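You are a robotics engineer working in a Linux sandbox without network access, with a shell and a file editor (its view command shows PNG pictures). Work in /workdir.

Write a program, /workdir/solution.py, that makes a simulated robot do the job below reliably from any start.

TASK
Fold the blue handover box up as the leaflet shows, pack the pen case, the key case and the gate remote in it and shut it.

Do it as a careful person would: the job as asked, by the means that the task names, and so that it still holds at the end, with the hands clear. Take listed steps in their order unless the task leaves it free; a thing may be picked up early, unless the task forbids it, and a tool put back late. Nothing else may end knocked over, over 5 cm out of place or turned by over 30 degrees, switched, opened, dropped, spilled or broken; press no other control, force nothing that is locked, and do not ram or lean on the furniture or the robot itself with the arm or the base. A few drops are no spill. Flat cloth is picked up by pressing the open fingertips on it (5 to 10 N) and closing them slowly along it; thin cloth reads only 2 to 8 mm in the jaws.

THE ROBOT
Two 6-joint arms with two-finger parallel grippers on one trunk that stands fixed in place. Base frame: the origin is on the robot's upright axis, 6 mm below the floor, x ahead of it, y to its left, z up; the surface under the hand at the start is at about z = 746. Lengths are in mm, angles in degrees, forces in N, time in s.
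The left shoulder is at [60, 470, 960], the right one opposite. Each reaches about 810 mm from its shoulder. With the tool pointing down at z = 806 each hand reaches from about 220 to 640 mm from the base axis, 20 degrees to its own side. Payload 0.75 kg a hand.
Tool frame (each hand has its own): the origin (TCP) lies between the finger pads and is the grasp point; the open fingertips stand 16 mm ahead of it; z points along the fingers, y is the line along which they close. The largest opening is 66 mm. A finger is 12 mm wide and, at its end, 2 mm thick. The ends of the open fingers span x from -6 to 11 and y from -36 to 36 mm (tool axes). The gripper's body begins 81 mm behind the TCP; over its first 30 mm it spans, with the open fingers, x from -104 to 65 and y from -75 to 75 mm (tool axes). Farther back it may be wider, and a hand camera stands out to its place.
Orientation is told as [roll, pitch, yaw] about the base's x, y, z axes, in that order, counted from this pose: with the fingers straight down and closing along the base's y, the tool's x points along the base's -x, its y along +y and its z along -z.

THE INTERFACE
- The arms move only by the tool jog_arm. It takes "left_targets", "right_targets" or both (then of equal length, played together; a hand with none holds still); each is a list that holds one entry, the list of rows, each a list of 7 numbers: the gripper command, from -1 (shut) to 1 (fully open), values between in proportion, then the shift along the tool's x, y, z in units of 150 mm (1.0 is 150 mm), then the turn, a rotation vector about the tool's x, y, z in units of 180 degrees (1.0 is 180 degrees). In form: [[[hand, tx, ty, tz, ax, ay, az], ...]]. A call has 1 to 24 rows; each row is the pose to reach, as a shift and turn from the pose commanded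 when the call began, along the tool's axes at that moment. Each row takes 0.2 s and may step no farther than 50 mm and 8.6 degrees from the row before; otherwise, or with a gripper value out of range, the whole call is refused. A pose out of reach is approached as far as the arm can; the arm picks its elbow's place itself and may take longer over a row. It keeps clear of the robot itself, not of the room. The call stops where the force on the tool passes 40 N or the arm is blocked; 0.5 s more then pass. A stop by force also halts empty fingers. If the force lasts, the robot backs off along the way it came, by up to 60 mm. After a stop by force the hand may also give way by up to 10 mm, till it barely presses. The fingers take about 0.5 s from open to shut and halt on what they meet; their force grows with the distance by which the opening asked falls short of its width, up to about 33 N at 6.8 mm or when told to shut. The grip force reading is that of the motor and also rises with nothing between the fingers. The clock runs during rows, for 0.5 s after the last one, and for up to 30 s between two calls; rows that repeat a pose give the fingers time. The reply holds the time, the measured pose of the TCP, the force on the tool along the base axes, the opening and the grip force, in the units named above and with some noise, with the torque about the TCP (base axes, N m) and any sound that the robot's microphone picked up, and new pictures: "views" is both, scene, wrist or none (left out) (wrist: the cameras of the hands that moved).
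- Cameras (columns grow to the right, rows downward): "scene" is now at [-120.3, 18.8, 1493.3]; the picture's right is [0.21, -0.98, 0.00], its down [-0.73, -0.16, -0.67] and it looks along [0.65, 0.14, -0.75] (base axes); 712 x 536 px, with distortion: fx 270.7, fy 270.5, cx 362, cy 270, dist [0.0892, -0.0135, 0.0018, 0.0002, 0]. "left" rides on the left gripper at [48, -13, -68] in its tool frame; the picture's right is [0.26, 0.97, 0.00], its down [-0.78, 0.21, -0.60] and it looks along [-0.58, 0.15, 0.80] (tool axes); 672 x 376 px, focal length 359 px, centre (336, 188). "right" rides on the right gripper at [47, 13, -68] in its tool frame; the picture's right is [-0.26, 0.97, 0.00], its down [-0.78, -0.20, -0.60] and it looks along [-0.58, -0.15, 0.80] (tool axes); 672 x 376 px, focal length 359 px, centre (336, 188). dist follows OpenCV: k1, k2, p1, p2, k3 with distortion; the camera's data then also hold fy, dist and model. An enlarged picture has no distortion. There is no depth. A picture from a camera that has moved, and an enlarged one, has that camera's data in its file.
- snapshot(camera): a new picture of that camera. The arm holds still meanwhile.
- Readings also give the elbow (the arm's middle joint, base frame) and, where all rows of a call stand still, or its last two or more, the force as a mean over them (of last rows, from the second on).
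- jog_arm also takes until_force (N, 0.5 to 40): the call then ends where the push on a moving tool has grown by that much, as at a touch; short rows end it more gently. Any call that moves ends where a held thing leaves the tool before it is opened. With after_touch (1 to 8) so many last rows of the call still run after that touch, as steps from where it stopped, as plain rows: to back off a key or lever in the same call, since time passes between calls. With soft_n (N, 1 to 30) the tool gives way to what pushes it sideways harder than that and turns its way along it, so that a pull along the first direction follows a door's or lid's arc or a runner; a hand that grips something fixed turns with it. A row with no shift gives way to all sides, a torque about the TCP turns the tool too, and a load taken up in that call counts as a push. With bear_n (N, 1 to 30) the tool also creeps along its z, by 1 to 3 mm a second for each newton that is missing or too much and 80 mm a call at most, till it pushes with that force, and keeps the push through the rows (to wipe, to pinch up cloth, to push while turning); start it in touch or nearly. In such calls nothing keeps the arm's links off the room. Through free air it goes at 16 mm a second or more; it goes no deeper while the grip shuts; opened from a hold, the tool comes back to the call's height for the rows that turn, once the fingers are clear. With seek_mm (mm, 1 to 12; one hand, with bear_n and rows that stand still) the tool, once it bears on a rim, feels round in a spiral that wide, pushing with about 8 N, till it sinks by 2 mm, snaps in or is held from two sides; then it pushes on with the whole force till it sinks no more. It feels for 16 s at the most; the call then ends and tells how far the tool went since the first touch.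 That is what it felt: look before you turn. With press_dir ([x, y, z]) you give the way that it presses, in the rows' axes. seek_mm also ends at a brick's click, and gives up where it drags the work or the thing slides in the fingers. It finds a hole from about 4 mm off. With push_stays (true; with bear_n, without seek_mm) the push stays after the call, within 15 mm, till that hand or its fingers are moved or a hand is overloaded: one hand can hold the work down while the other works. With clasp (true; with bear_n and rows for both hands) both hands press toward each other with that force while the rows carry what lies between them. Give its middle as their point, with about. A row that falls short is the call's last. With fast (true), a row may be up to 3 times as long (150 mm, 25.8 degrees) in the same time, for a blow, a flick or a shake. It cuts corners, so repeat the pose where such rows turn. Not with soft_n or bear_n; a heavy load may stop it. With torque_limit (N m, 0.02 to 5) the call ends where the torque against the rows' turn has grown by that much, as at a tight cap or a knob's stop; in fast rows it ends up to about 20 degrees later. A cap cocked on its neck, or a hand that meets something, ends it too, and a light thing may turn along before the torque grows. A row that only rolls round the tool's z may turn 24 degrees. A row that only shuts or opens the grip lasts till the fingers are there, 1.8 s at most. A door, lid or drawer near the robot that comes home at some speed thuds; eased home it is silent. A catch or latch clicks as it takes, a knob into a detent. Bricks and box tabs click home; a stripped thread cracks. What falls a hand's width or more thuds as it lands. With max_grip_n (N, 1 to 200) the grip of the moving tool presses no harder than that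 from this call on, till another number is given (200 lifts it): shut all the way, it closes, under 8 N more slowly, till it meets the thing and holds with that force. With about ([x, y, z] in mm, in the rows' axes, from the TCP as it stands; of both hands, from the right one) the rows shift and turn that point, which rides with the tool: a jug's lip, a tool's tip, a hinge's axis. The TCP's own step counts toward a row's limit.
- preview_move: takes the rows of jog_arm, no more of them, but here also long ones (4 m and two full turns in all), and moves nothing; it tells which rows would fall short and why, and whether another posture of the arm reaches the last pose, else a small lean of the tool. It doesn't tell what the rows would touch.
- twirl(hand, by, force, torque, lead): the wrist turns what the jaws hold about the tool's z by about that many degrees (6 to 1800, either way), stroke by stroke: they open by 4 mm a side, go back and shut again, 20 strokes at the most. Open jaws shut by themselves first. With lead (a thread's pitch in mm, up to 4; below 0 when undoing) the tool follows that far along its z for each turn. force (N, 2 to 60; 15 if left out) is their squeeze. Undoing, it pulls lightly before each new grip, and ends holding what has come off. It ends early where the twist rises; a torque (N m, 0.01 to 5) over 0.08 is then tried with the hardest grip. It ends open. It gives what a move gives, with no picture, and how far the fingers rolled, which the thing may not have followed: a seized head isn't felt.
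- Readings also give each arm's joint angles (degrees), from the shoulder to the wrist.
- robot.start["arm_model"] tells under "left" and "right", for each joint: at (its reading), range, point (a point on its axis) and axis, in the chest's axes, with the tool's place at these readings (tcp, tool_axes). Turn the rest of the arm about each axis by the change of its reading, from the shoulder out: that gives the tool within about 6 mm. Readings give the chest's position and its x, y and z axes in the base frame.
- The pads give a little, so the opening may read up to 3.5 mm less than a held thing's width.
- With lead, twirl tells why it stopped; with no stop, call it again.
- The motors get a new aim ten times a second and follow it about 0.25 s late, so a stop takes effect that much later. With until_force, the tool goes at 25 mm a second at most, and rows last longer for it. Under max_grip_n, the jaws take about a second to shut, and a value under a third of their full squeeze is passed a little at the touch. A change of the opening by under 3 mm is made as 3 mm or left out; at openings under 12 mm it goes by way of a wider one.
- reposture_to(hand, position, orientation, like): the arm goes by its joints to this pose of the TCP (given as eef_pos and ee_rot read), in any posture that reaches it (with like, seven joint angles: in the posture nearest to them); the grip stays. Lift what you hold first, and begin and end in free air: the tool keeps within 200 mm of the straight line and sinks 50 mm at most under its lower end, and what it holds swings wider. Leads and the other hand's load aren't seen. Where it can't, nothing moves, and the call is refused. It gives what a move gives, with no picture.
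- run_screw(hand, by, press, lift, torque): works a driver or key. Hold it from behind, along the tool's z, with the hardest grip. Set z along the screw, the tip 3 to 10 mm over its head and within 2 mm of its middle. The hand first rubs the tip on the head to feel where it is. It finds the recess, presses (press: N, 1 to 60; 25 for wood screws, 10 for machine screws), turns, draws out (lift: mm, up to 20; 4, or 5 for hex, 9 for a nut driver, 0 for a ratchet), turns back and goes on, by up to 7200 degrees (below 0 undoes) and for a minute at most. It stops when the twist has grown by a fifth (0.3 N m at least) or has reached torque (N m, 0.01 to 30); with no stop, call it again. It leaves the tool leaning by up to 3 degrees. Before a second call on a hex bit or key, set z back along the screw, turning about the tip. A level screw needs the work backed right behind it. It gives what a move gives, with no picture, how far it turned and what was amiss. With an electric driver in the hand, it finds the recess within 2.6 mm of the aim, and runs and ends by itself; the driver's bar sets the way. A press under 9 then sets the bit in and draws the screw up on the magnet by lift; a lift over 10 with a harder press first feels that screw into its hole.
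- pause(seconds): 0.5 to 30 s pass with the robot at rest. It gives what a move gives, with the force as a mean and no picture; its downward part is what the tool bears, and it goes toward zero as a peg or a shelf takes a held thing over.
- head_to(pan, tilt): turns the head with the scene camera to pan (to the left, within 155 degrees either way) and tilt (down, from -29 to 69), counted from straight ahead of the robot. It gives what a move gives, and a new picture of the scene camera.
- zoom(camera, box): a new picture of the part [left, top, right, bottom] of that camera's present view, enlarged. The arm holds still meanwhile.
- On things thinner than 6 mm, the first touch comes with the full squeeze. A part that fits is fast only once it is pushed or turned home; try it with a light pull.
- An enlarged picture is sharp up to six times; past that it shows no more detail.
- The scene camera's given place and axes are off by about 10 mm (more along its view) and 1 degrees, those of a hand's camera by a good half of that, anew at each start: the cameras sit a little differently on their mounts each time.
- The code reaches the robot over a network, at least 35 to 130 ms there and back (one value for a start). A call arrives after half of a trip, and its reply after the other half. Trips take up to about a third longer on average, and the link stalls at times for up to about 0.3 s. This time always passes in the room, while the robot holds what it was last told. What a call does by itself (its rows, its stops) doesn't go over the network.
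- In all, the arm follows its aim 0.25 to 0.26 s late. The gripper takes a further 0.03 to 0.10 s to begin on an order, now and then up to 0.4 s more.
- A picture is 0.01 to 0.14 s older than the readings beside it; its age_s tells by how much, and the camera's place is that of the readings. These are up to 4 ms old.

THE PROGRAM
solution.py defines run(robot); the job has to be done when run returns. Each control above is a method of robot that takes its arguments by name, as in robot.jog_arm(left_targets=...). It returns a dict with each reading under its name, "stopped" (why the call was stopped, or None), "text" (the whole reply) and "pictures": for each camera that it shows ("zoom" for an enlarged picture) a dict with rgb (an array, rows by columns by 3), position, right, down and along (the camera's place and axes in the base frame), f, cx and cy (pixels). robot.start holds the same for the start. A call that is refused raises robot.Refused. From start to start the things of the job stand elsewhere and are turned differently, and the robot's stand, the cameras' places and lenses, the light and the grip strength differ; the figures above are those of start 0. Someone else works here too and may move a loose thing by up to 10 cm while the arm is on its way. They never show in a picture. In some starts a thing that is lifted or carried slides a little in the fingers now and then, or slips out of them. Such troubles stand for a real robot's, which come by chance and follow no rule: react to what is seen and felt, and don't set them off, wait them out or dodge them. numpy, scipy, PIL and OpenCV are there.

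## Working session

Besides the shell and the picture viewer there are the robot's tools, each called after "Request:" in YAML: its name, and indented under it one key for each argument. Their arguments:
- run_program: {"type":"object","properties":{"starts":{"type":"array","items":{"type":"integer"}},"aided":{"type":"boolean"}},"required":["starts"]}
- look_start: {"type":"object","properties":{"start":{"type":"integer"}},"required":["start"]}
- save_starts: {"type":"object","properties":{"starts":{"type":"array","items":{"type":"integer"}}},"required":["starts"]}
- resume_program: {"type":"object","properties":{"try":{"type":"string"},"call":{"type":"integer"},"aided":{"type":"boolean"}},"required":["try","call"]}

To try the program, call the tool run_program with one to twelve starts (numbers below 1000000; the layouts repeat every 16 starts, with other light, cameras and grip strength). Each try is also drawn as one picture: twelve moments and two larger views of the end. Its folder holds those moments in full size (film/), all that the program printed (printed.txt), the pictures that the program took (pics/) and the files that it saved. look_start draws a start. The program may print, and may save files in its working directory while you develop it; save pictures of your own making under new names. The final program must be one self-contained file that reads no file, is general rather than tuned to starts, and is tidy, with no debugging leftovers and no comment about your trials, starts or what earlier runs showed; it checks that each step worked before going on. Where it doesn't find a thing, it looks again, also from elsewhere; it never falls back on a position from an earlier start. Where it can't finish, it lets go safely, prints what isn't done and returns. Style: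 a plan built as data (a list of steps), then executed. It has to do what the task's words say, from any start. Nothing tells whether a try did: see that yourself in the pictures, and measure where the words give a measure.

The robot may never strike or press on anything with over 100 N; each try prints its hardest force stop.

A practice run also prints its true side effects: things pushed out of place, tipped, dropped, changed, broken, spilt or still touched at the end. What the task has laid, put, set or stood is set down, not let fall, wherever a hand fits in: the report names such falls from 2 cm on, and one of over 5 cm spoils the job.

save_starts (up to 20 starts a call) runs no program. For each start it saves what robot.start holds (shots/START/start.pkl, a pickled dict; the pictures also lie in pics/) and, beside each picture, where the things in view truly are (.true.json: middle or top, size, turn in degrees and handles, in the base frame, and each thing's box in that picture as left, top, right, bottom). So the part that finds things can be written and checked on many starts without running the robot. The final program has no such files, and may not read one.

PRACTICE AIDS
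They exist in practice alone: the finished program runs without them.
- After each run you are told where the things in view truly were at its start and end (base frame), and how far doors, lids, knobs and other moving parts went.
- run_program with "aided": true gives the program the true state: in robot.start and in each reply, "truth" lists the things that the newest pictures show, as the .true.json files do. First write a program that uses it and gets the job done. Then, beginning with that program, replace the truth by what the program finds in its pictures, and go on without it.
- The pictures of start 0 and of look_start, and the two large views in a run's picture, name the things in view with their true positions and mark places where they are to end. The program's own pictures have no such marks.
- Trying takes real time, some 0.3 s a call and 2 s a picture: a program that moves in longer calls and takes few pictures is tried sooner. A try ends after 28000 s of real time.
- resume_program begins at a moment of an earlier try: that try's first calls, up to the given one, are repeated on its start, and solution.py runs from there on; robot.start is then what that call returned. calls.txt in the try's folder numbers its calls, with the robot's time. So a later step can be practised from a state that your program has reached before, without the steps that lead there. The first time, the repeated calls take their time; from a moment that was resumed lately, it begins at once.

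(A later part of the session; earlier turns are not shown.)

```bash
cd /workdir && cat src/f_stroke.py src/i_run.py
```

```text
# ---------------------------------------------------------------- strokes and holds

MOST_STRAIN = 20.0


class Stance:
    """A way to hold the hand in a frame: the jaws close along its x, and the hand leans along its y by pitch.

    A key is (x, z, roll, opening, press, push): where the inner fingertip is, how far the hand is rolled over
    toward x, the jaws' opening, and the forces down and along x, which may be left out."""

    def __init__(self, frame, pitch=0.0, inner=1, twist=0.0):
        self.frame, self.pitch, self.inner, self.twist = frame, pitch, inner, twist

    def moved(self, T):
        return type(self)(T @ self.frame, self.pitch, self.inner, self.twist)

    def pose(self, x, z, roll, opening, *forces):
        R = spin(Y * roll) @ spin(X * self.pitch * (1 + self.twist * roll / 45)) @ tool_axes(-Z, X * self.inner)
        low_corner = 5 * R[:, 0] * np.sign(self.pitch) * self.inner
        return self.frame @ tool_at(vec(x, 0, z + 1.7 * max(0.0, sin(roll))) + low_corner, R, self.inner, opening)

    def path(self, *keys, spacing=3.01):
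        """Goals from the first key through the others, close enough to follow in straight lines."""
        keys, goals = [np.pad(key, (0, 6 - len(key))) for key in keys], []
        for a, b in zip(keys, keys[1:]):
            for key in np.linspace(a, b, 2 + int(np.abs(b - a).max() / spacing))[1:]:
                goals.append(Goal(self.pose(*key), key[3], self.frame[:3, :3] @ vec(key[5], 0, -key[4]), self.inner))
        return goals

    def tip(self, arm):
        return apply(inverse(self.frame), arm.tip(self.inner))

    def roll(self, arm):
        closing = self.frame[:3, :3].T @ arm.tool[:3, 1] * self.inner
        return heading(vec(closing[0], -closing[2]))


class Pivot(Stance):
    """A stance with the hand upright, in which a key's roll turns it about the inner fingertip instead."""

    def pose(self, x, z, roll, opening, *forces):
        return Stance(self.frame @ pose(spin(Z * roll)), inner=self.inner).pose(x, z, 4, opening)


def astride(angle, reach, opening):
    """Key with the jaws astride a panel that stands at this angle, and their tips this far from its crease."""
    return -reach * cos(angle) + opening / 2 * sin(angle), reach * sin(angle) + opening / 2 * cos(angle) - CARD / 2, angle - 90, opening


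def shortfall(margin):
    return np.maximum(0, 10 - margin) ** 2 / 10


class Stroke:
    """A hand's motion through keys at the box, and the stances in which it may be made.

    The first frame and pitch are preferred, and so is a distance from the shoulder within radii.
    The hand comes in along its fingers from back millimetres off."""

    def __init__(self, cell, arm, frames, keys, pitches=(0,), inners=(1, -1), twists=(0,), radii=(0, 999), back=0, kind=Stance):
        self.cell, self.arm, self.keys, self.radii, self.back = cell, arm, keys, radii, shift(-Z * back)
        self.stances = [kind(*choice) for choice in itertools.product(frames, pitches, inners, twists)]
        self.poses = np.array([[way.pose(*keys[0]) @ self.back] + [way.pose(*key) for key in keys] for way in self.stances])
        outline = np.vstack([part[:8] for part in arm.hand_parts(np.eye(4), keys[0][3])])
        self.corners = apply(self.poses[:, [0, len(keys) // 2, -1]], outline).reshape(len(self.stances), -1, 3)
        self.bias = np.array([abs(way.pitch - pitches[0]) / 40 + norm((way.frame - frames[0])[:3, 3]) / 25 for way in self.stances])
        # A stretched arm meters forces badly.
        self.elbow_share = 0.3 if max(norm(key[4:]) for key in keys) > 8 else 0.7

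    def strains(self, places):
        """How awkward each stance is with the box at each of these places."""
        poses = places[:, None, None] @ self.poses
        q = self.arm.solve(poses)
        margin = np.minimum((q - JOINT_LOW) * (1, 1, 1, 1, 2, 1), JOINT_HIGH - q).min((2, 3))
        margin = np.minimum(margin, self.elbow_share * (q[..., 2].min(2) - JOINT_LOW[2]))
        radius = np.hypot(*(poses[:, :, 1, :2, 3] - self.arm.shoulder[:2]).T).T
        strain = self.bias + shortfall(margin) + ((radius - np.clip(radius, *self.radii)) / 25) ** 2
        strain += 100 * (np.abs(np.diff(q, axis=2)) > 120).any((2, 3))
        place, way = np.nonzero(strain < MOST_STRAIN)
        strain[place, way] += shortfall(self.cell.room(apply(places[place], self.corners[way])) - 5)
        return strain

    def easiest(self):
        strains = self.strains(self.cell.box.T[None])[0]
        if strains.min() > MOST_STRAIN:
            raise Trouble(f"the {self.arm.side} hand cannot get at the box")
        return np.argmin(strains + 0.002 * np.abs(self.arm.solve(self.cell.box.T @ self.poses[:, 0]) - self.arm.aim).sum(1))

    def begin(self, way=None):
        """Bring the hand to the first key, and return its stance in the room."""
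        way = self.easiest() if way is None else way
        stance = self.stances[way].moved(self.cell.box.T)
        print('  stroke', self.arm.side, stance.pitch, stance.inner, stance.twist, self.strains(self.cell.box.T[None])[0, way].round(1))  #DEV
        approach(self.cell, self.arm, stance.pose(*self.keys[0]), self.keys[0][3], self.back)
        return stance


def approach(cell, arm, T, opening, back=np.eye(4)):
    """Bring a hand to a pose at the box; after a long way, see first that the box is still there."""
    if arm.astray or norm(pose_vector(inverse(T) @ arm.target)) > 25:
        cell.go(arm, arm.raised(T @ back, cell.table + 62), opening)
        if not cell.hold:
            cell.check_box()
    arm.move(T, opening)
    arm.settle()


class Hold:
    """A hand's hold on the box: a grip on a wall, or shut fingertips pressed on the floor."""

    def __init__(self, stroke, way=None):
        self.cell, self.arm, self.stroke, self.opening = stroke.cell, stroke.arm, stroke, stroke.keys[0][3]
        self.way = stroke.easiest() if way is None else way
        self.cell.park(self.arm.partner)
        self.arm.follow(stroke.begin(self.way).path(*stroke.keys))
        self.cell.hold = self
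        if self.opening:
            self.arm.settle(2.5, 2)
            clamp(self.arm)
        self.down = shift(Z * (self.arm.tool - self.arm.target)[2, 3]) @ self.arm.target

    def carry(self, places):
        self.cell.park(self.arm.partner)
        grip = inverse(self.cell.box.T) @ self.down
        self.down = places[-1] @ grip
        if self.opening:
            goals = [Goal(shift(Z * 4) @ T @ grip, 0) for T in places] + [Goal(self.down, 0)]
        else:
            goals = [Goal(T @ grip, 0, 2 * unit((T - last)[:3, 3]) - 10 * Z) for last, T in zip(places, places[1:])]
        self.arm.follow(goals)
        self.arm.settle(3)
        self.cell.box.T = places[-1]

    def lift(self, height, tilt):
        self.arm.move(shift(Z * height) @ about(self.arm.tip(), self.cell.box.T[:3, 0], tilt) @ self.down, pace=5, turn=1)

    def press(self, force):
        self.arm.follow([Goal(self.down, 0, force)] * 3, pace=4, turn=1)

    def release(self):
        self.cell.hold = None
        self.arm.unload()
        if self.opening:
            self.arm.jaws(self.opening, 3)
            self.arm.withdraw(60)
        else:
            self.arm.follow([Goal(shift(Z * height) @ self.arm.target, 0) for height in (2, 5, 10, 65)])


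def clamp(arm, most=12):
    arm.jaws(0, 4, max_grip_n=200)
    note(CELL[0], 'clamp', arm)  #DEV
    if not 1 < arm.opening < most:
        raise Trouble(f"the {arm.side} hand missed the card")


def floor_press(cell, roll=0):
    keys = [(44, 8, roll, 0), (44, 2, roll, 0), (44, 0, roll, 0), (44, 0, roll, 0, 10)]
    return Stroke(cell, cell.left, [cell.box.crease("back", 5)], keys, (0, -15, 15))


def side_grip(cell, s=-1):
    """A grip that also sets the side upright."""
    if cell.box.folds["side", s] < 60:
        return floor_press(cell)
    keys = [(15, 70, 0, 44), (16, 23, 0, 44), astride(94, 23, 44)]
    return Stroke(cell, cell.left, [cell.box.crease(("side", s), -10)], keys, s * vec(20, 8, 32, 42))


def front_grip(cell):
    return Stroke(cell, cell.right, [cell.box.crease("front", -10)], [(17.5, 62, 0, 28), (17.5, 14, 0, 28)], (-30, -20, -40, -48), (1,))


# Places of the box are searched on a grid of x, y and yaw; a step of it counts as much as this strain.
GRID_STEP = vec(15, 15, 10)
STEP_COST = 0.15 * np.linalg.norm(np.mgrid[-1:2, -1:2, -1:2], axis=0)


def places_around(T, turns):
    """Grid of poses with this one in its middle."""
    x, y, yaw = (np.mgrid[-13:14, -20:21, -turns:turns + 1].T * GRID_STEP).T
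    places = np.zeros(x.shape + (4, 4)) + [T @ pose(spin(Z * turn)) for turn in yaw[0, 0]]
    places[..., :2, 3] += np.stack([x, y], axis=-1)
    return places


def travel_costs(passable):
    """Cost of the cheapest way from the middle of a grid to each of its cells."""
    costs = np.full(passable.shape, np.inf)
    costs.flat[costs.size // 2] = 0 if passable.flat[costs.size // 2] else np.inf
    while True:
        spread = np.where(passable, grey_erosion(costs, structure=-STEP_COST, mode="nearest"), np.inf)
        if (spread == costs).all():
            return costs
        costs = spread


def cheapest_way(costs, end):
    """The cells from the middle of a grid to this one."""
    padded, cells = np.pad(costs, 1, constant_values=np.inf), [end]
    while costs[cells[0]] > 0:
        around = padded[tuple(slice(i, i + 3) for i in cells[0])] + 0.99 * STEP_COST
        cells.insert(0, tuple(np.add(cells[0], np.unravel_index(around.argmin(), around.shape)) - 1))
    return tuple(np.transpose(cells))


def plan_move(cell, grip, strokes, bound):
    """The grip's stance and the places along the way to where strain and travel add up to least, if that is under bound."""
    grid = places_around(cell.box.T, 20 if grip.keys[0][3] else 0)
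    places, middle = grid.reshape(-1, 4, 4), grid[..., 0, 0].size // 2
    overhang = outside(cell.table_top, apply(places, cell.box.solids()[0])).max(1)
    chosen = np.flatnonzero(overhang <= max(0, overhang[middle]))
    room = np.full(len(places), -99.0)
    room[chosen] = cell.room(apply(places[chosen], cell.box.rim()[::9]))
    chosen = np.flatnonzero(room >= min(12, room[middle] - 1))
    gripping = np.full((len(places), len(grip.stances)), np.inf)
    gripping[chosen] = grip.strains(places[chosen])
    ways = [cell.hold.way] if cell.hold else range(len(grip.stances))
    costs = [travel_costs(gripping[:, way].reshape(grid.shape[:3]) < max(8, min(MOST_STRAIN, gripping[middle, way] + 1))) for way in ways]
    totals = np.array([cost.ravel() + gripping[:, way] + gripping[middle, way] / 2 for way, cost in zip(ways, costs)]) + shortfall(room - 10)
    order, best = np.argsort(totals.min(0)), None
    for chosen in np.array_split(order, len(order) // 400):
        sums = totals[:, chosen].min(0)
        if sums[0] >= bound:
            break
        sums += sum(stroke.strains(places[chosen]).min(1) for stroke in strokes)
        if sums.min() < bound:
            bound, best = sums.min(), chosen[sums.argmin()]
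    if best is None:
        return None, []
    index = totals[:, best].argmin()
    print('  plan', round(bound, 1), places[best][:2, 3].round(), round(heading(places[best][:, 0])), [round(float(s.strains(places[[best]]).min()), 1) for s in (grip, *strokes)])  #DEV
    return ways[index], grid[cheapest_way(costs[index], np.unravel_index(best, grid.shape[:3]))]


def hold_for(cell, grip, *strokes):
    """Take hold of the box by this grip, and bring it to where these strokes come easily."""
    way, places = plan_move(cell, cell.hold.stroke if cell.hold else grip, strokes, 3 * MOST_STRAIN)
    hold = cell.hold or Hold(grip, way)
    if len(places) > 1:
        hold.carry(places)
    cell.look()
    return hold


def place_for(cell, grip, *strokes, bearable=1.0):
    """Leave the box lying free where these strokes come easily. Returns whether a hand had to be laid on it."""
    strain = sum(stroke.strains(cell.box.T[None]).min() for stroke in strokes)
    if strain > bearable:
        way, places = plan_move(cell, cell.hold.stroke if cell.hold else grip, strokes, strain - bearable * (not cell.hold))
        if len(places) > 1:
            (cell.hold or Hold(grip, way)).carry(places)
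    if not cell.hold:
        return False
    cell.hold.release()
    cell.look()
    return True


# ---------------------------------------------------------------- the plan

PLAN = [
    ("find the flat blank", find_the_blank),
    ("find the tray and the leaflet's stand", map_the_table),
    ("calibrate the left hand", calibrate, "left"),
    ("calibrate the right hand", calibrate, "right"),
    ("raise the box's left side", raise_side, -1),
    ("crease the left side well", overbend_side, -1),
    ("raise the box's right side", raise_side, 1),
    ("crease the right side well", overbend_side, 1),
    ("turn in the left back ear", turn_ear_in, ("back ear", -1), 84, 152),
    ("turn in the left front ear", turn_ear_in, ("front ear", -1), 80, 146),
    ("turn in the right front ear", turn_ear_in, ("front ear", 1), 80, 146),
    ("turn in the right back ear", turn_ear_in, ("back ear", 1), 84, 152),
    ("set the right side upright again", straighten_side, 1),
    ("raise the front wall", raise_front),
    ("roll the inner wall over into its slots", lock_front),
    ("square the left back ear", turn_ear_in, ("back ear", -1), 83, 146),
    ("square the right back ear", turn_ear_in, ("back ear", 1), 83, 146),
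    ("raise the back wall", raise_back),
    ("fold in the lid's left wing", fold_wing, -1),
    ("fold in the lid's right wing", fold_wing, 1),
    ("fold in the lid's flap", fold_flap),
    ("pack the pen case", pack, PEN_CASE),
    ("pack the key case", pack, KEY_CASE),
    ("pack the gate remote", pack, REMOTE),
    ("see that all three lie in the box", pack, PEN_CASE, KEY_CASE, REMOTE),
    ("shut the lid", shut_lid),
]


def let_go(cell):
    """Free both hands from whatever they hold or touch, and take them away."""
    cell.hold = None
    for arm in sorted(cell.arms, key=lambda arm: -arm.tip()[2]):
        for _ in range(3):
            try:
                arm.recover()
                if arm.tip()[2] < cell.table + 220:
                    if arm.grip == 0 and arm.opening > 25:
                        arm.move(shift(Z * (cell.table + 12 - arm.tip()[2])) @ arm.target, pace=5)
                    arm.jaws(min(OPEN, arm.opening + 12), 3)
                    arm.withdraw(60)
                cell.park(arm)
                break
            except (Trouble, cell.robot.Refused) as trouble:
                print(f"While letting go: {trouble}")


def carry_out(cell, what, step, *arguments):
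    """Do one step of the plan, beginning it afresh after trouble. Returns whether it is done."""
    for _ in range(6):
        try:
            step(cell, *arguments)
            return True
        except (Trouble, cell.robot.Refused) as trouble:
            print(f"While trying to {what}: {trouble}")
            troubled(cell)  #DEV
            let_go(cell)
    return False


def run(robot):
    cell = Cell(robot)
    for number, entry in enumerate(PLAN):
        if not carry_out(cell, *entry):
            print("Not done:", "; ".join(what for what, *_ in PLAN[number:]))
            return
    print("The box is folded, packed and shut.")
```

```bash
cd /workdir && cat src/g_fold.py; ls runs/087_start0 runs/087_start0/my | head -80
```

```text
# ---------------------------------------------------------------- folding

PRESS = 29.0


def set_down(arm, stance, x, height, roll, opening):
    """Lower the inner fingertip onto the card and press it. Returns the stance at the height felt."""
    arm.follow(stance.path((x, height, roll, opening), (x, 8, roll, opening), spacing=6) + stance.path(
        *[(x, z, roll, opening) for z in (8, 4, 2, 0)], (x, 0, roll, opening, 18)))
    note(CELL[0], f'pressed {stance.roll(arm):.1f}', arm, stance.inner)  #DEV
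    if stance.tip(arm)[2] > 9:
        raise Trouble("a finger came down on raised card")
    return stance.moved(shift(Z * np.clip(stance.tip(arm)[2], -4, 4)))


def pinch_up(arm, stance, x, dip, wide, span, squeeze, roll, turn, wait):
    """Press the floor with one finger, pinch the side's edge with the other and roll it up. Returns whether the pinch held."""
    lean = dip
    for _ in range(2 if dip else 1):
        arm.follow(stance.path(*[(x, 0, lean, wide, PRESS)] * 3))
        lean += np.clip(dip - stance.roll(arm), -1.2, 2)
        print('   dip', round(stance.roll(arm), 1), round(lean, 1), end='')  #DEV
    closing = stance.path((x, 0, lean, wide, PRESS), (x, 0, lean, span + x, PRESS))
    for goal in closing:
        goal.opening = span - 3.5
    arm.follow(closing, max_grip_n=squeeze)
    note(CELL[0], f'pinched {stance.roll(arm):.1f}', arm, stance.inner)  #DEV
    rolling = stance.path((x, 0, lean, arm.opening, PRESS, 3.5), (x, 0, roll, arm.opening, PRESS - roll / 6, 3))
    for goal in rolling:
        goal.opening = arm.grip
    arm.follow(rolling, turn=turn)
    held = arm.reply[arm.side + "_finger_force"] > 2
    arm.hold(wait if held else 0.5)
    note(CELL[0], f'held {stance.roll(arm):.1f}', arm, stance.inner)  #DEV
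    arm.ease(0.7, 0.45)
    arm.follow(stance.path((x, 0, roll, arm.opening, 8), (x, 0, roll - 9, wide, 2), (x, 3, 0, wide), (x, 8, 0, wide)))
    return held


def crease_over(arm, stance, x, wide):
    """Press the floor with one finger, shut the jaws on the raised side and bend it past upright."""
    arm.follow(stance.path((x, 0, 0, wide, 15), (x, 0, 0, 0, 15)), max_grip_n=200)
    note(CELL[0], 'shut', arm, stance.inner)  #DEV
    if arm.opening < 5:
        arm.follow(stance.path((x, 0, 0, 0, 15), (x, 0, 32, 0, 10)), turn=2.5)
        arm.hold(4)
        note(CELL[0], f'over {stance.roll(arm):.1f}', arm, stance.inner)  #DEV
        arm.follow(stance.path((x, 0, 32, 0, 10), (x, 0, 0, x, 3)))
    arm.follow(stance.path((x, 0, 0, x, 3), (x, 0, -3, x + 18), (x + 4, 12, -3, x + 26)))
    arm.move(shift(Z * 55) @ arm.target, pace=12)


def raise_side(cell, s):
    """Work a side up in stages, since the card takes a set only by and by."""
    name, arm, held, slips = ("side", s), cell.left, False, 0
    for _ in range(12):
        rest = max(0.0, cell.angle(name, -3, 99))
        if rest > 58:
            return
        span = SIDE_H * (cos(rest) - 0.09 * sin(rest))
        x, dip, wide = 5, -125 / span * (rest < 6), min(OPEN, span + (13 if rest < 32 else 19))
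        stroke = Stroke(cell, arm, [cell.box.crease(name)], [(x, 8, dip, wide)] + [(x, 0, roll, 40) for roll in (16, 32, 48)], radii=(390, 490))
        place_for(cell, side_grip(cell), stroke)
        stance = set_down(arm, stroke.begin(), *stroke.keys[0])
        if rest >= 32:
            crease_over(arm, stance, x, wide)
        else:
            stage = (47, 3, 6) if rest > 7 else (25, 1.5, 5) if held else (16, 1, 8)
            held = pinch_up(arm, stance, x, dip, wide, span, (17, 21, 14)[slips % 3], *stage)
            slips += not held
    raise Trouble("the side does not stay up")


def overbend_side(cell, s):
    """Grip a raised side and bend it far over the floor, so that it will rest nearly upright."""
    name, arm = ("side", s), cell.left
    rest = cell.angle(name, 45, 99)
    keys = [astride(rest, 70, 36), astride(rest, 34, 36)]
    keys += [(*astride(angle, 34, 0), 0.18 * (angle - rest)) for angle in np.linspace(rest, 145, 7)]
    stroke = Stroke(cell, arm, [cell.box.crease(name)], keys)
    place_for(cell, side_grip(cell), stroke)
    stance = stroke.begin()
    arm.follow(stance.path(*keys[:2], spacing=6))
    arm.settle(1)
    clamp(arm)
    arm.follow(stance.path(*keys[2:]))
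    arm.hold(10)
    note(cell, f'overbent {stance.roll(arm):.1f}', arm, stance.inner)  #DEV
    arm.follow(stance.path(*keys[:3:-1], astride(88, 34, 0), spacing=6))
    arm.jaws(30, 3)
    arm.withdraw(45)
    cell.box = cell.box.folded({("front ear", s): -8.0, ("back ear", s): -8.0})
    if cell.angle(name, 45, 99) < 79:
        raise Trouble("the side leans out")


def ear_stroke(cell, name, most):
    """Stroke with one finger standing on the floor, while the other one closes and turns toward it and takes the ear along."""
    box, arm = Box(np.eye(4), cell.box.folds), cell.left
    rest, card, others = box.folds[name], box.raised_points(), box.raised_points(carried_by(name))
    hinge = vec(name[1] * SIDE_X, PANELS[name][1][1], CARD / 2)
    along, inward = -Y * np.sign(hinge[1]), -X * name[1]
    sense = np.cross(inward, along)[2]

    def frame(end, radius):
        return pose(spin(Z * heading(inward)), hinge + radius * (inward * sin(end) - along * cos(end)))

    def merit(plan):
        start, end, radius = plan
        stances = [Pivot(frame(end, radius), inner=inner) for inner in (1, -1)]
        room = min(7, *[arm.clearance(card, stance.pose(0, 0, sense * start, OPEN), OPEN) for stance in stances])
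        room += min(0, arm.clearance(others, stances[0].pose(0, 0, sense * end, 3), 3)) / 8
        return min(end, rest + 95) + 12 * room + 0.3 * radius

    plans = itertools.product(rest + np.arange(0, 30, 7), range(most, 69, -10), (40, 45, 50))
    start, end, radius = max(((start, end, radius) for start, end, radius in plans
                              if 17 < radius * cos(end - rest) + OPEN * sin(start - rest) < 44), key=merit)
    print('  ear plan', round(start), end, radius, round(arm.clearance(card, Pivot(frame(end, radius)).pose(0, 0, sense * start, OPEN), OPEN), 1))  #DEV
    keys = [(0, 62, sense * start, OPEN), *np.linspace((0, 0, sense * start, OPEN, 18), (0, 0, sense * end, 3, 18), 5)]
    return Stroke(cell, arm, [frame(end, radius)], keys, radii=(330, 520), kind=Pivot)


def sweep_ear(stroke):
    arm, keys = stroke.arm, stroke.keys
    stance = set_down(arm, stroke.begin(), *keys[0])
    arm.follow(stance.path(*keys[1:], spacing=4), max_grip_n=200)
    arm.hold(8)
    note(CELL[0], 'swept', arm, stance.inner)  #DEV
    arm.follow(stance.path(*[(*key[:4], 8) for key in keys[:1:-1]], spacing=5), turn=6)
    arm.move(shift(Z * 65) @ arm.target, pace=12)


def turn_ear_in(cell, name, least, most):
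    for count in range(6):
        cell.look({("side", name[1]): (60, 99), name: (-15, 120)})
        if cell.box.folds[name] > least - max(0, count - 2):
            return
        stroke = ear_stroke(cell, name, most)
        place_for(cell, side_grip(cell), stroke)
        sweep_ear(stroke)
    raise Trouble("the ear does not stay in")


def straighten_side(cell, s):
    cell.look({("side", s): (60, 99)})
    place_for(cell, side_grip(cell), side_grip(cell, s))
    Hold(side_grip(cell, s)).release()
    cell.look({("side", s): (60, 99)})


def beneath(angle, reach):
    """Key with the lower finger of the open, leaning hand under a panel that stands at this angle."""
    return -reach * cos(angle) + OPEN * cos(45), max(6, reach * sin(angle)) + OPEN * sin(45), -45, OPEN


def sweep_up(cell, arm, name, along, length, end, grip, lift):
    """One hand lifts the box, so that the other gets a finger under this panel and can swing it up."""
    reach = length - 22
    keys = [beneath(0, length + 13), beneath(0, reach + 4), beneath(1000 / reach, reach)]
    keys += [beneath(angle, reach) for angle in range(20, end + 1, 10)]
    stroke = Stroke(cell, arm, [cell.box.crease(name, along)], keys, (0, 10, -10, 20, -20))
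    hold = hold_for(cell, grip, stroke)
    stance = stroke.begin()
    hold.lift(*lift)
    arm.follow(stance.path(*keys[:3]))
    hold.press(-8 * Z)
    note(cell, 'under', arm, -stance.inner)  #DEV
    arm.follow(stance.path(*keys[2:], spacing=length / 38))
    arm.hold(8)
    note(cell, 'up', arm, -stance.inner)  #DEV
    arm.follow(stance.path(*keys[:4:-1], beneath(35, length + 22), spacing=length / 25))
    hold.press(0 * Z)


def raise_front(cell):
    for _ in range(4):
        if cell.angle("front", -3, 75) > 22:
            return
        sweep_up(cell, cell.right, "front", -55, 110, 70, side_grip(cell), (30, 0))
    raise Trouble("the front wall does not stay up")


def tucking(angle, roll, press):
    """Key with one finger outside the front wall and the other on the inner wall, which is bent down by this angle."""
    x, z = vec(3, 53) + 39 * vec(cos(angle), -sin(angle)) + CARD / 2 * vec(sin(angle), cos(angle))
    return x, z, roll, (x + 3) / cos(roll), press, 0


# The jaws bend the two creases of the wall's top, each in turn, against the floor.
BENDING = [[(-62, 50, -45, 35), (-52, 33, -45, 18), (-55, 26, -38, 0)], [(-58, 9, -22, 0)],
           [(-48, 26, -30, 20), (-42, 22, -35, 14)], [(-44, 18, -35, 0)], [(-47, 6, -18, 0, 3), (-47, 1, -5, 0, 6), (-47, 1, 16, 0, 7)]]
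UNBENDING = [(-45, 3, -15, 8), (-42, 20, -20, 22), (-50, 80, -25, 36), (-95, 85, -35, 10)]
# One finger pushes the front wall upright, while the other takes the inner wall over and down.
ROLLING = [(-90, 46, -35, 10, 0, 0), (-66, 46, -35, 20, 0, 0), (-50, 56, -35, 40, 1, 2.5), (-32, 62, -38, 55, 2, 3),
           (-6, 63, -42, 62, 3, 3.5), (5, 64, -43, 42, 2, 4), (20, 70, -43, 46, 1, 4), (29, 70, -42, 50, 1, 4),
           (35, 69, -42, 54, 2, 4), (39, 52, -28, 50, 10, 1), tucking(20, -20, 10), tucking(35, -15, 9),
           tucking(55, -8, 7), tucking(75, -3, 5), tucking(88, 0, 4)]
FRONT_CREASES = {"front": (0, 99), "top": (30, 60), "inner": (-60, 135)}


def bend_top(cell, stroke):
    arm, stance, last = stroke.arm, stroke.begin(), stroke.keys[0]
    for keys in BENDING:
        arm.follow(stance.path(last, *keys, spacing=2.5), max_grip_n=200)
        last = keys[-1]
        note(cell, 'bent', arm, stance.inner)  #DEV
    arm.hold(9)
    note(cell, 'bent', arm, stance.inner)  #DEV
    arm.follow(stance.path(last, *UNBENDING, spacing=4))


def roll_over(arm, stance):
    """Follow the keys one by one, and correct the push by how far the fingertip lags or runs ahead."""
    extra = np.zeros(6)
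    for last, key in zip(ROLLING, ROLLING[1:]):
        arm.follow(stance.path(last + extra, key + extra, spacing=2.5), max_grip_n=200)
        note(CELL[0], f'rolled {key[0] - 79:.0f},{key[1] + 1.5:.0f} x{extra[5]:.1f}', arm, stance.inner)  #DEV
        extra[5] += np.clip(0.8 * (key[0] - stance.tip(arm)[0]) / arm.compliance(stance.frame[:3, 0]), -1.5, 1.5)


def seat_tabs(arm, stance):
    """Squeeze the doubled wall and work it down till its tabs are at the slots, then press them home by its top."""
    clamp(arm, 26)
    arm.hold(3)
    T, tip = arm.tool, arm.tip()
    for count, press in enumerate((8, 14, 20, 10, 10, 10, 10)):
        if count > 2 and arm.opening < 10:
            break
        arm.follow([Goal(about(tip, T[:3, 1], rock) @ T, 0, -Z * press) for rock in (0, 8, -8, 8, -8, 0)])
        note(CELL[0], f'rocked {press}', arm)  #DEV
    arm.unload()
    arm.jaws(26, 3)
    note(CELL[0], 'opened', arm)  #DEV
    arm.move(stance.pose(16.5, 64, 0, 26))
    arm.move(stance.pose(7, 62, 0, 0), 0)
    arm.settle(1)
    arm.follow(stance.path((7, 62, 0, 0), (7, 54, 0, 0), (7, 53.5, 0, 0, 26), spacing=2))
    arm.hold(4)
    note(CELL[0], 'top', arm)  #DEV
    arm.unload()
    arm.move(stance.pose(7, 70, 0, 0))


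def lock_front(cell):
    """The left hand holds the floor down, while the right rolls the inner wall over the front ears."""
    cell.look(FRONT_CREASES)
    arm, box, anchor = cell.right, cell.box, floor_press(cell, -30)
    entry = (*astride(box.folds["front"], 118, 45)[:2], -45, 45)
    bending = Stroke(cell, arm, [box.crease("front", along) for along in (-10, -45)], sum(BENDING, [entry]), (-25, -15, -33, -40))
    rolling = Stroke(cell, arm, [box.crease("front", along) for along in (-20, -33)], ROLLING, (-25, -15, -35, -42), (1,), (1, 1.35, 0.65))
    place_for(cell, side_grip(cell), anchor, bending, rolling)
    Hold(anchor).press(-26 * Z - 5 * cell.box.T[:3, 1])
    cell.look()
    if box.folds["front"] > 82:
        stance = rolling.stances[rolling.easiest()].moved(cell.box.T)
        approach(cell, arm, stance.pose(24, 66, 0, 36), 36)
        arm.move(stance.pose(24, 16, 0, 36))
    else:
        if box.folds["top"] + box.folds["inner"] < 35:
            bend_top(cell, bending)
            cell.look(FRONT_CREASES)
        save(cell, 'bent')  #DEV
        stance = rolling.begin()
        roll_over(arm, stance)
    seat_tabs(arm, stance)
    cell.park(arm)
    cell.hold.release()
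    cell.look(FRONT_CREASES)
    if not arm.clicks or cell.box.folds["front"] < 82:
        raise Trouble("the front wall has not locked")
    cell.box = cell.box.folded(dict.fromkeys([*FRONT_CREASES, *itertools.product(("side", "front ear"), (-1, 1))], 90))


def raise_back(cell):
    for _ in range(4):
        cell.look({"back": (-3, 75), "lid": (-6, 60)})
        if cell.box.folds["back"] > 30:
            return
        sweep_up(cell, cell.left, "back", 0, 242, 90, front_grip(cell), (26, 3))
    raise Trouble("the back wall does not stay up")


def turning_stroke(cell, name, along, reach, end, pitches, back):
    rest = cell.box.folds[name]
    keys = [astride(rest, reach, 36)] + [astride(angle, reach, 0) for angle in np.linspace(rest, end, 10)]
    return Stroke(cell, cell.left, [cell.box.crease(name, along)], keys, pitches, back=back)


def turn_panel(stroke, reach, sprung):
    """Grip a panel, bend it about its crease, and let go of it at the angle to which it will spring back."""
    arm, stance = stroke.arm, stroke.begin()
    clamp(arm)
    arm.follow(stance.path(*stroke.keys[1:], spacing=5.1), turn=5.5)
    arm.hold(8)
    note(CELL[0], 'turned', arm)  #DEV
    arm.follow(stance.path(*[astride(angle, reach, 0) for angle in np.linspace(stroke.keys[-1][2] + 90, sprung, 13)], spacing=6), turn=6)
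    arm.jaws(26, 3)
    arm.withdraw(-1.6 * stroke.back[2, 3])


def fold_wing(cell, s):
    """Grip a wing by its end and bend it nearly onto the lid, so that it will rest square to it."""
    name, end = ("wing", s), 153.0
    for _ in range(5):
        cell.look({"back": (21, 66), "flap": (-27, 6), name: (-6, 111)})
        rest = cell.box.folds[name]
        if rest > 86:
            return
        end += 3 * (rest > 70)
        stroke = turning_stroke(cell, name, 250, 27, end, (s * 72, s * 66, s * 77), 60)
        hold_for(cell, front_grip(cell), stroke)
        turn_panel(stroke, 27, 90)
    raise Trouble("the wing does not stay in")


FLAP_REST = 63.0


def fold_flap(cell):
    """Bend the flap so far that it goes into the box, yet springs against the front wall and holds the lid shut."""
    end = 108.0
    for count in range(5):
        cell.look({"back": (21, 66), "flap": (-27, 105)})
        rest = cell.box.folds["flap"]
        if rest > FLAP_REST - 7:
            return
        end += min(15, FLAP_REST - rest) * (count > 0 and rest > 30)
        stroke = turning_stroke(cell, "flap", 0, 18, end, (0, 12, -12, 24, -24), 40)
        place_for(cell, front_grip(cell), stroke)
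        cell.park(cell.right)
        turn_panel(stroke, 18, FLAP_REST)
    raise Trouble("the flap does not stay in")
runs/087_start0:
calls.txt
film
film.png
log.txt
my
pics
printed.txt
servo.pkl
solution.py
state_21.pkl
state_22.pkl
state_23.pkl
state_24.pkl

runs/087_start0/my:
0563.pkl
0563.png
0564_item.pkl
0564_item.png
0565_item.pkl
0565_item.png
0568.pkl
0568.png
0581.pkl
0581.png
0584.pkl
0584.png
0585_item.pkl
0585_item.png
0586_item.pkl
0586_item.png
0589_item.pkl
0589_item.png
0603.pkl
0603.png
0604_item.pkl
0604_item.png
0605.pkl
0605.png
0606_item.pkl
0606_item.png
0607_item.pkl
0607_item.png
0609_item.pkl
0609_item.png
0621.pkl
0621.png
0622_item.pkl
0622_item.png
0623.pkl
0623.png
0624_item.pkl
0624_item.png
0625_item.pkl
0625_item.png
0628_item.pkl
0628_item.png
0636.pkl
0636.png
0637_item.pkl
0637_item.png
0638_item.pkl
0638_item.png
0641_item.pkl
0641_item.png
0655.pkl
0655.png
0656_item.pkl
0656_item.png
0657.pkl
0657.png
0658_item.pkl
0658_item.png
0659.pkl
0659.png
0660_item.pkl
0660_item.png
0661.pkl
0661.png
```

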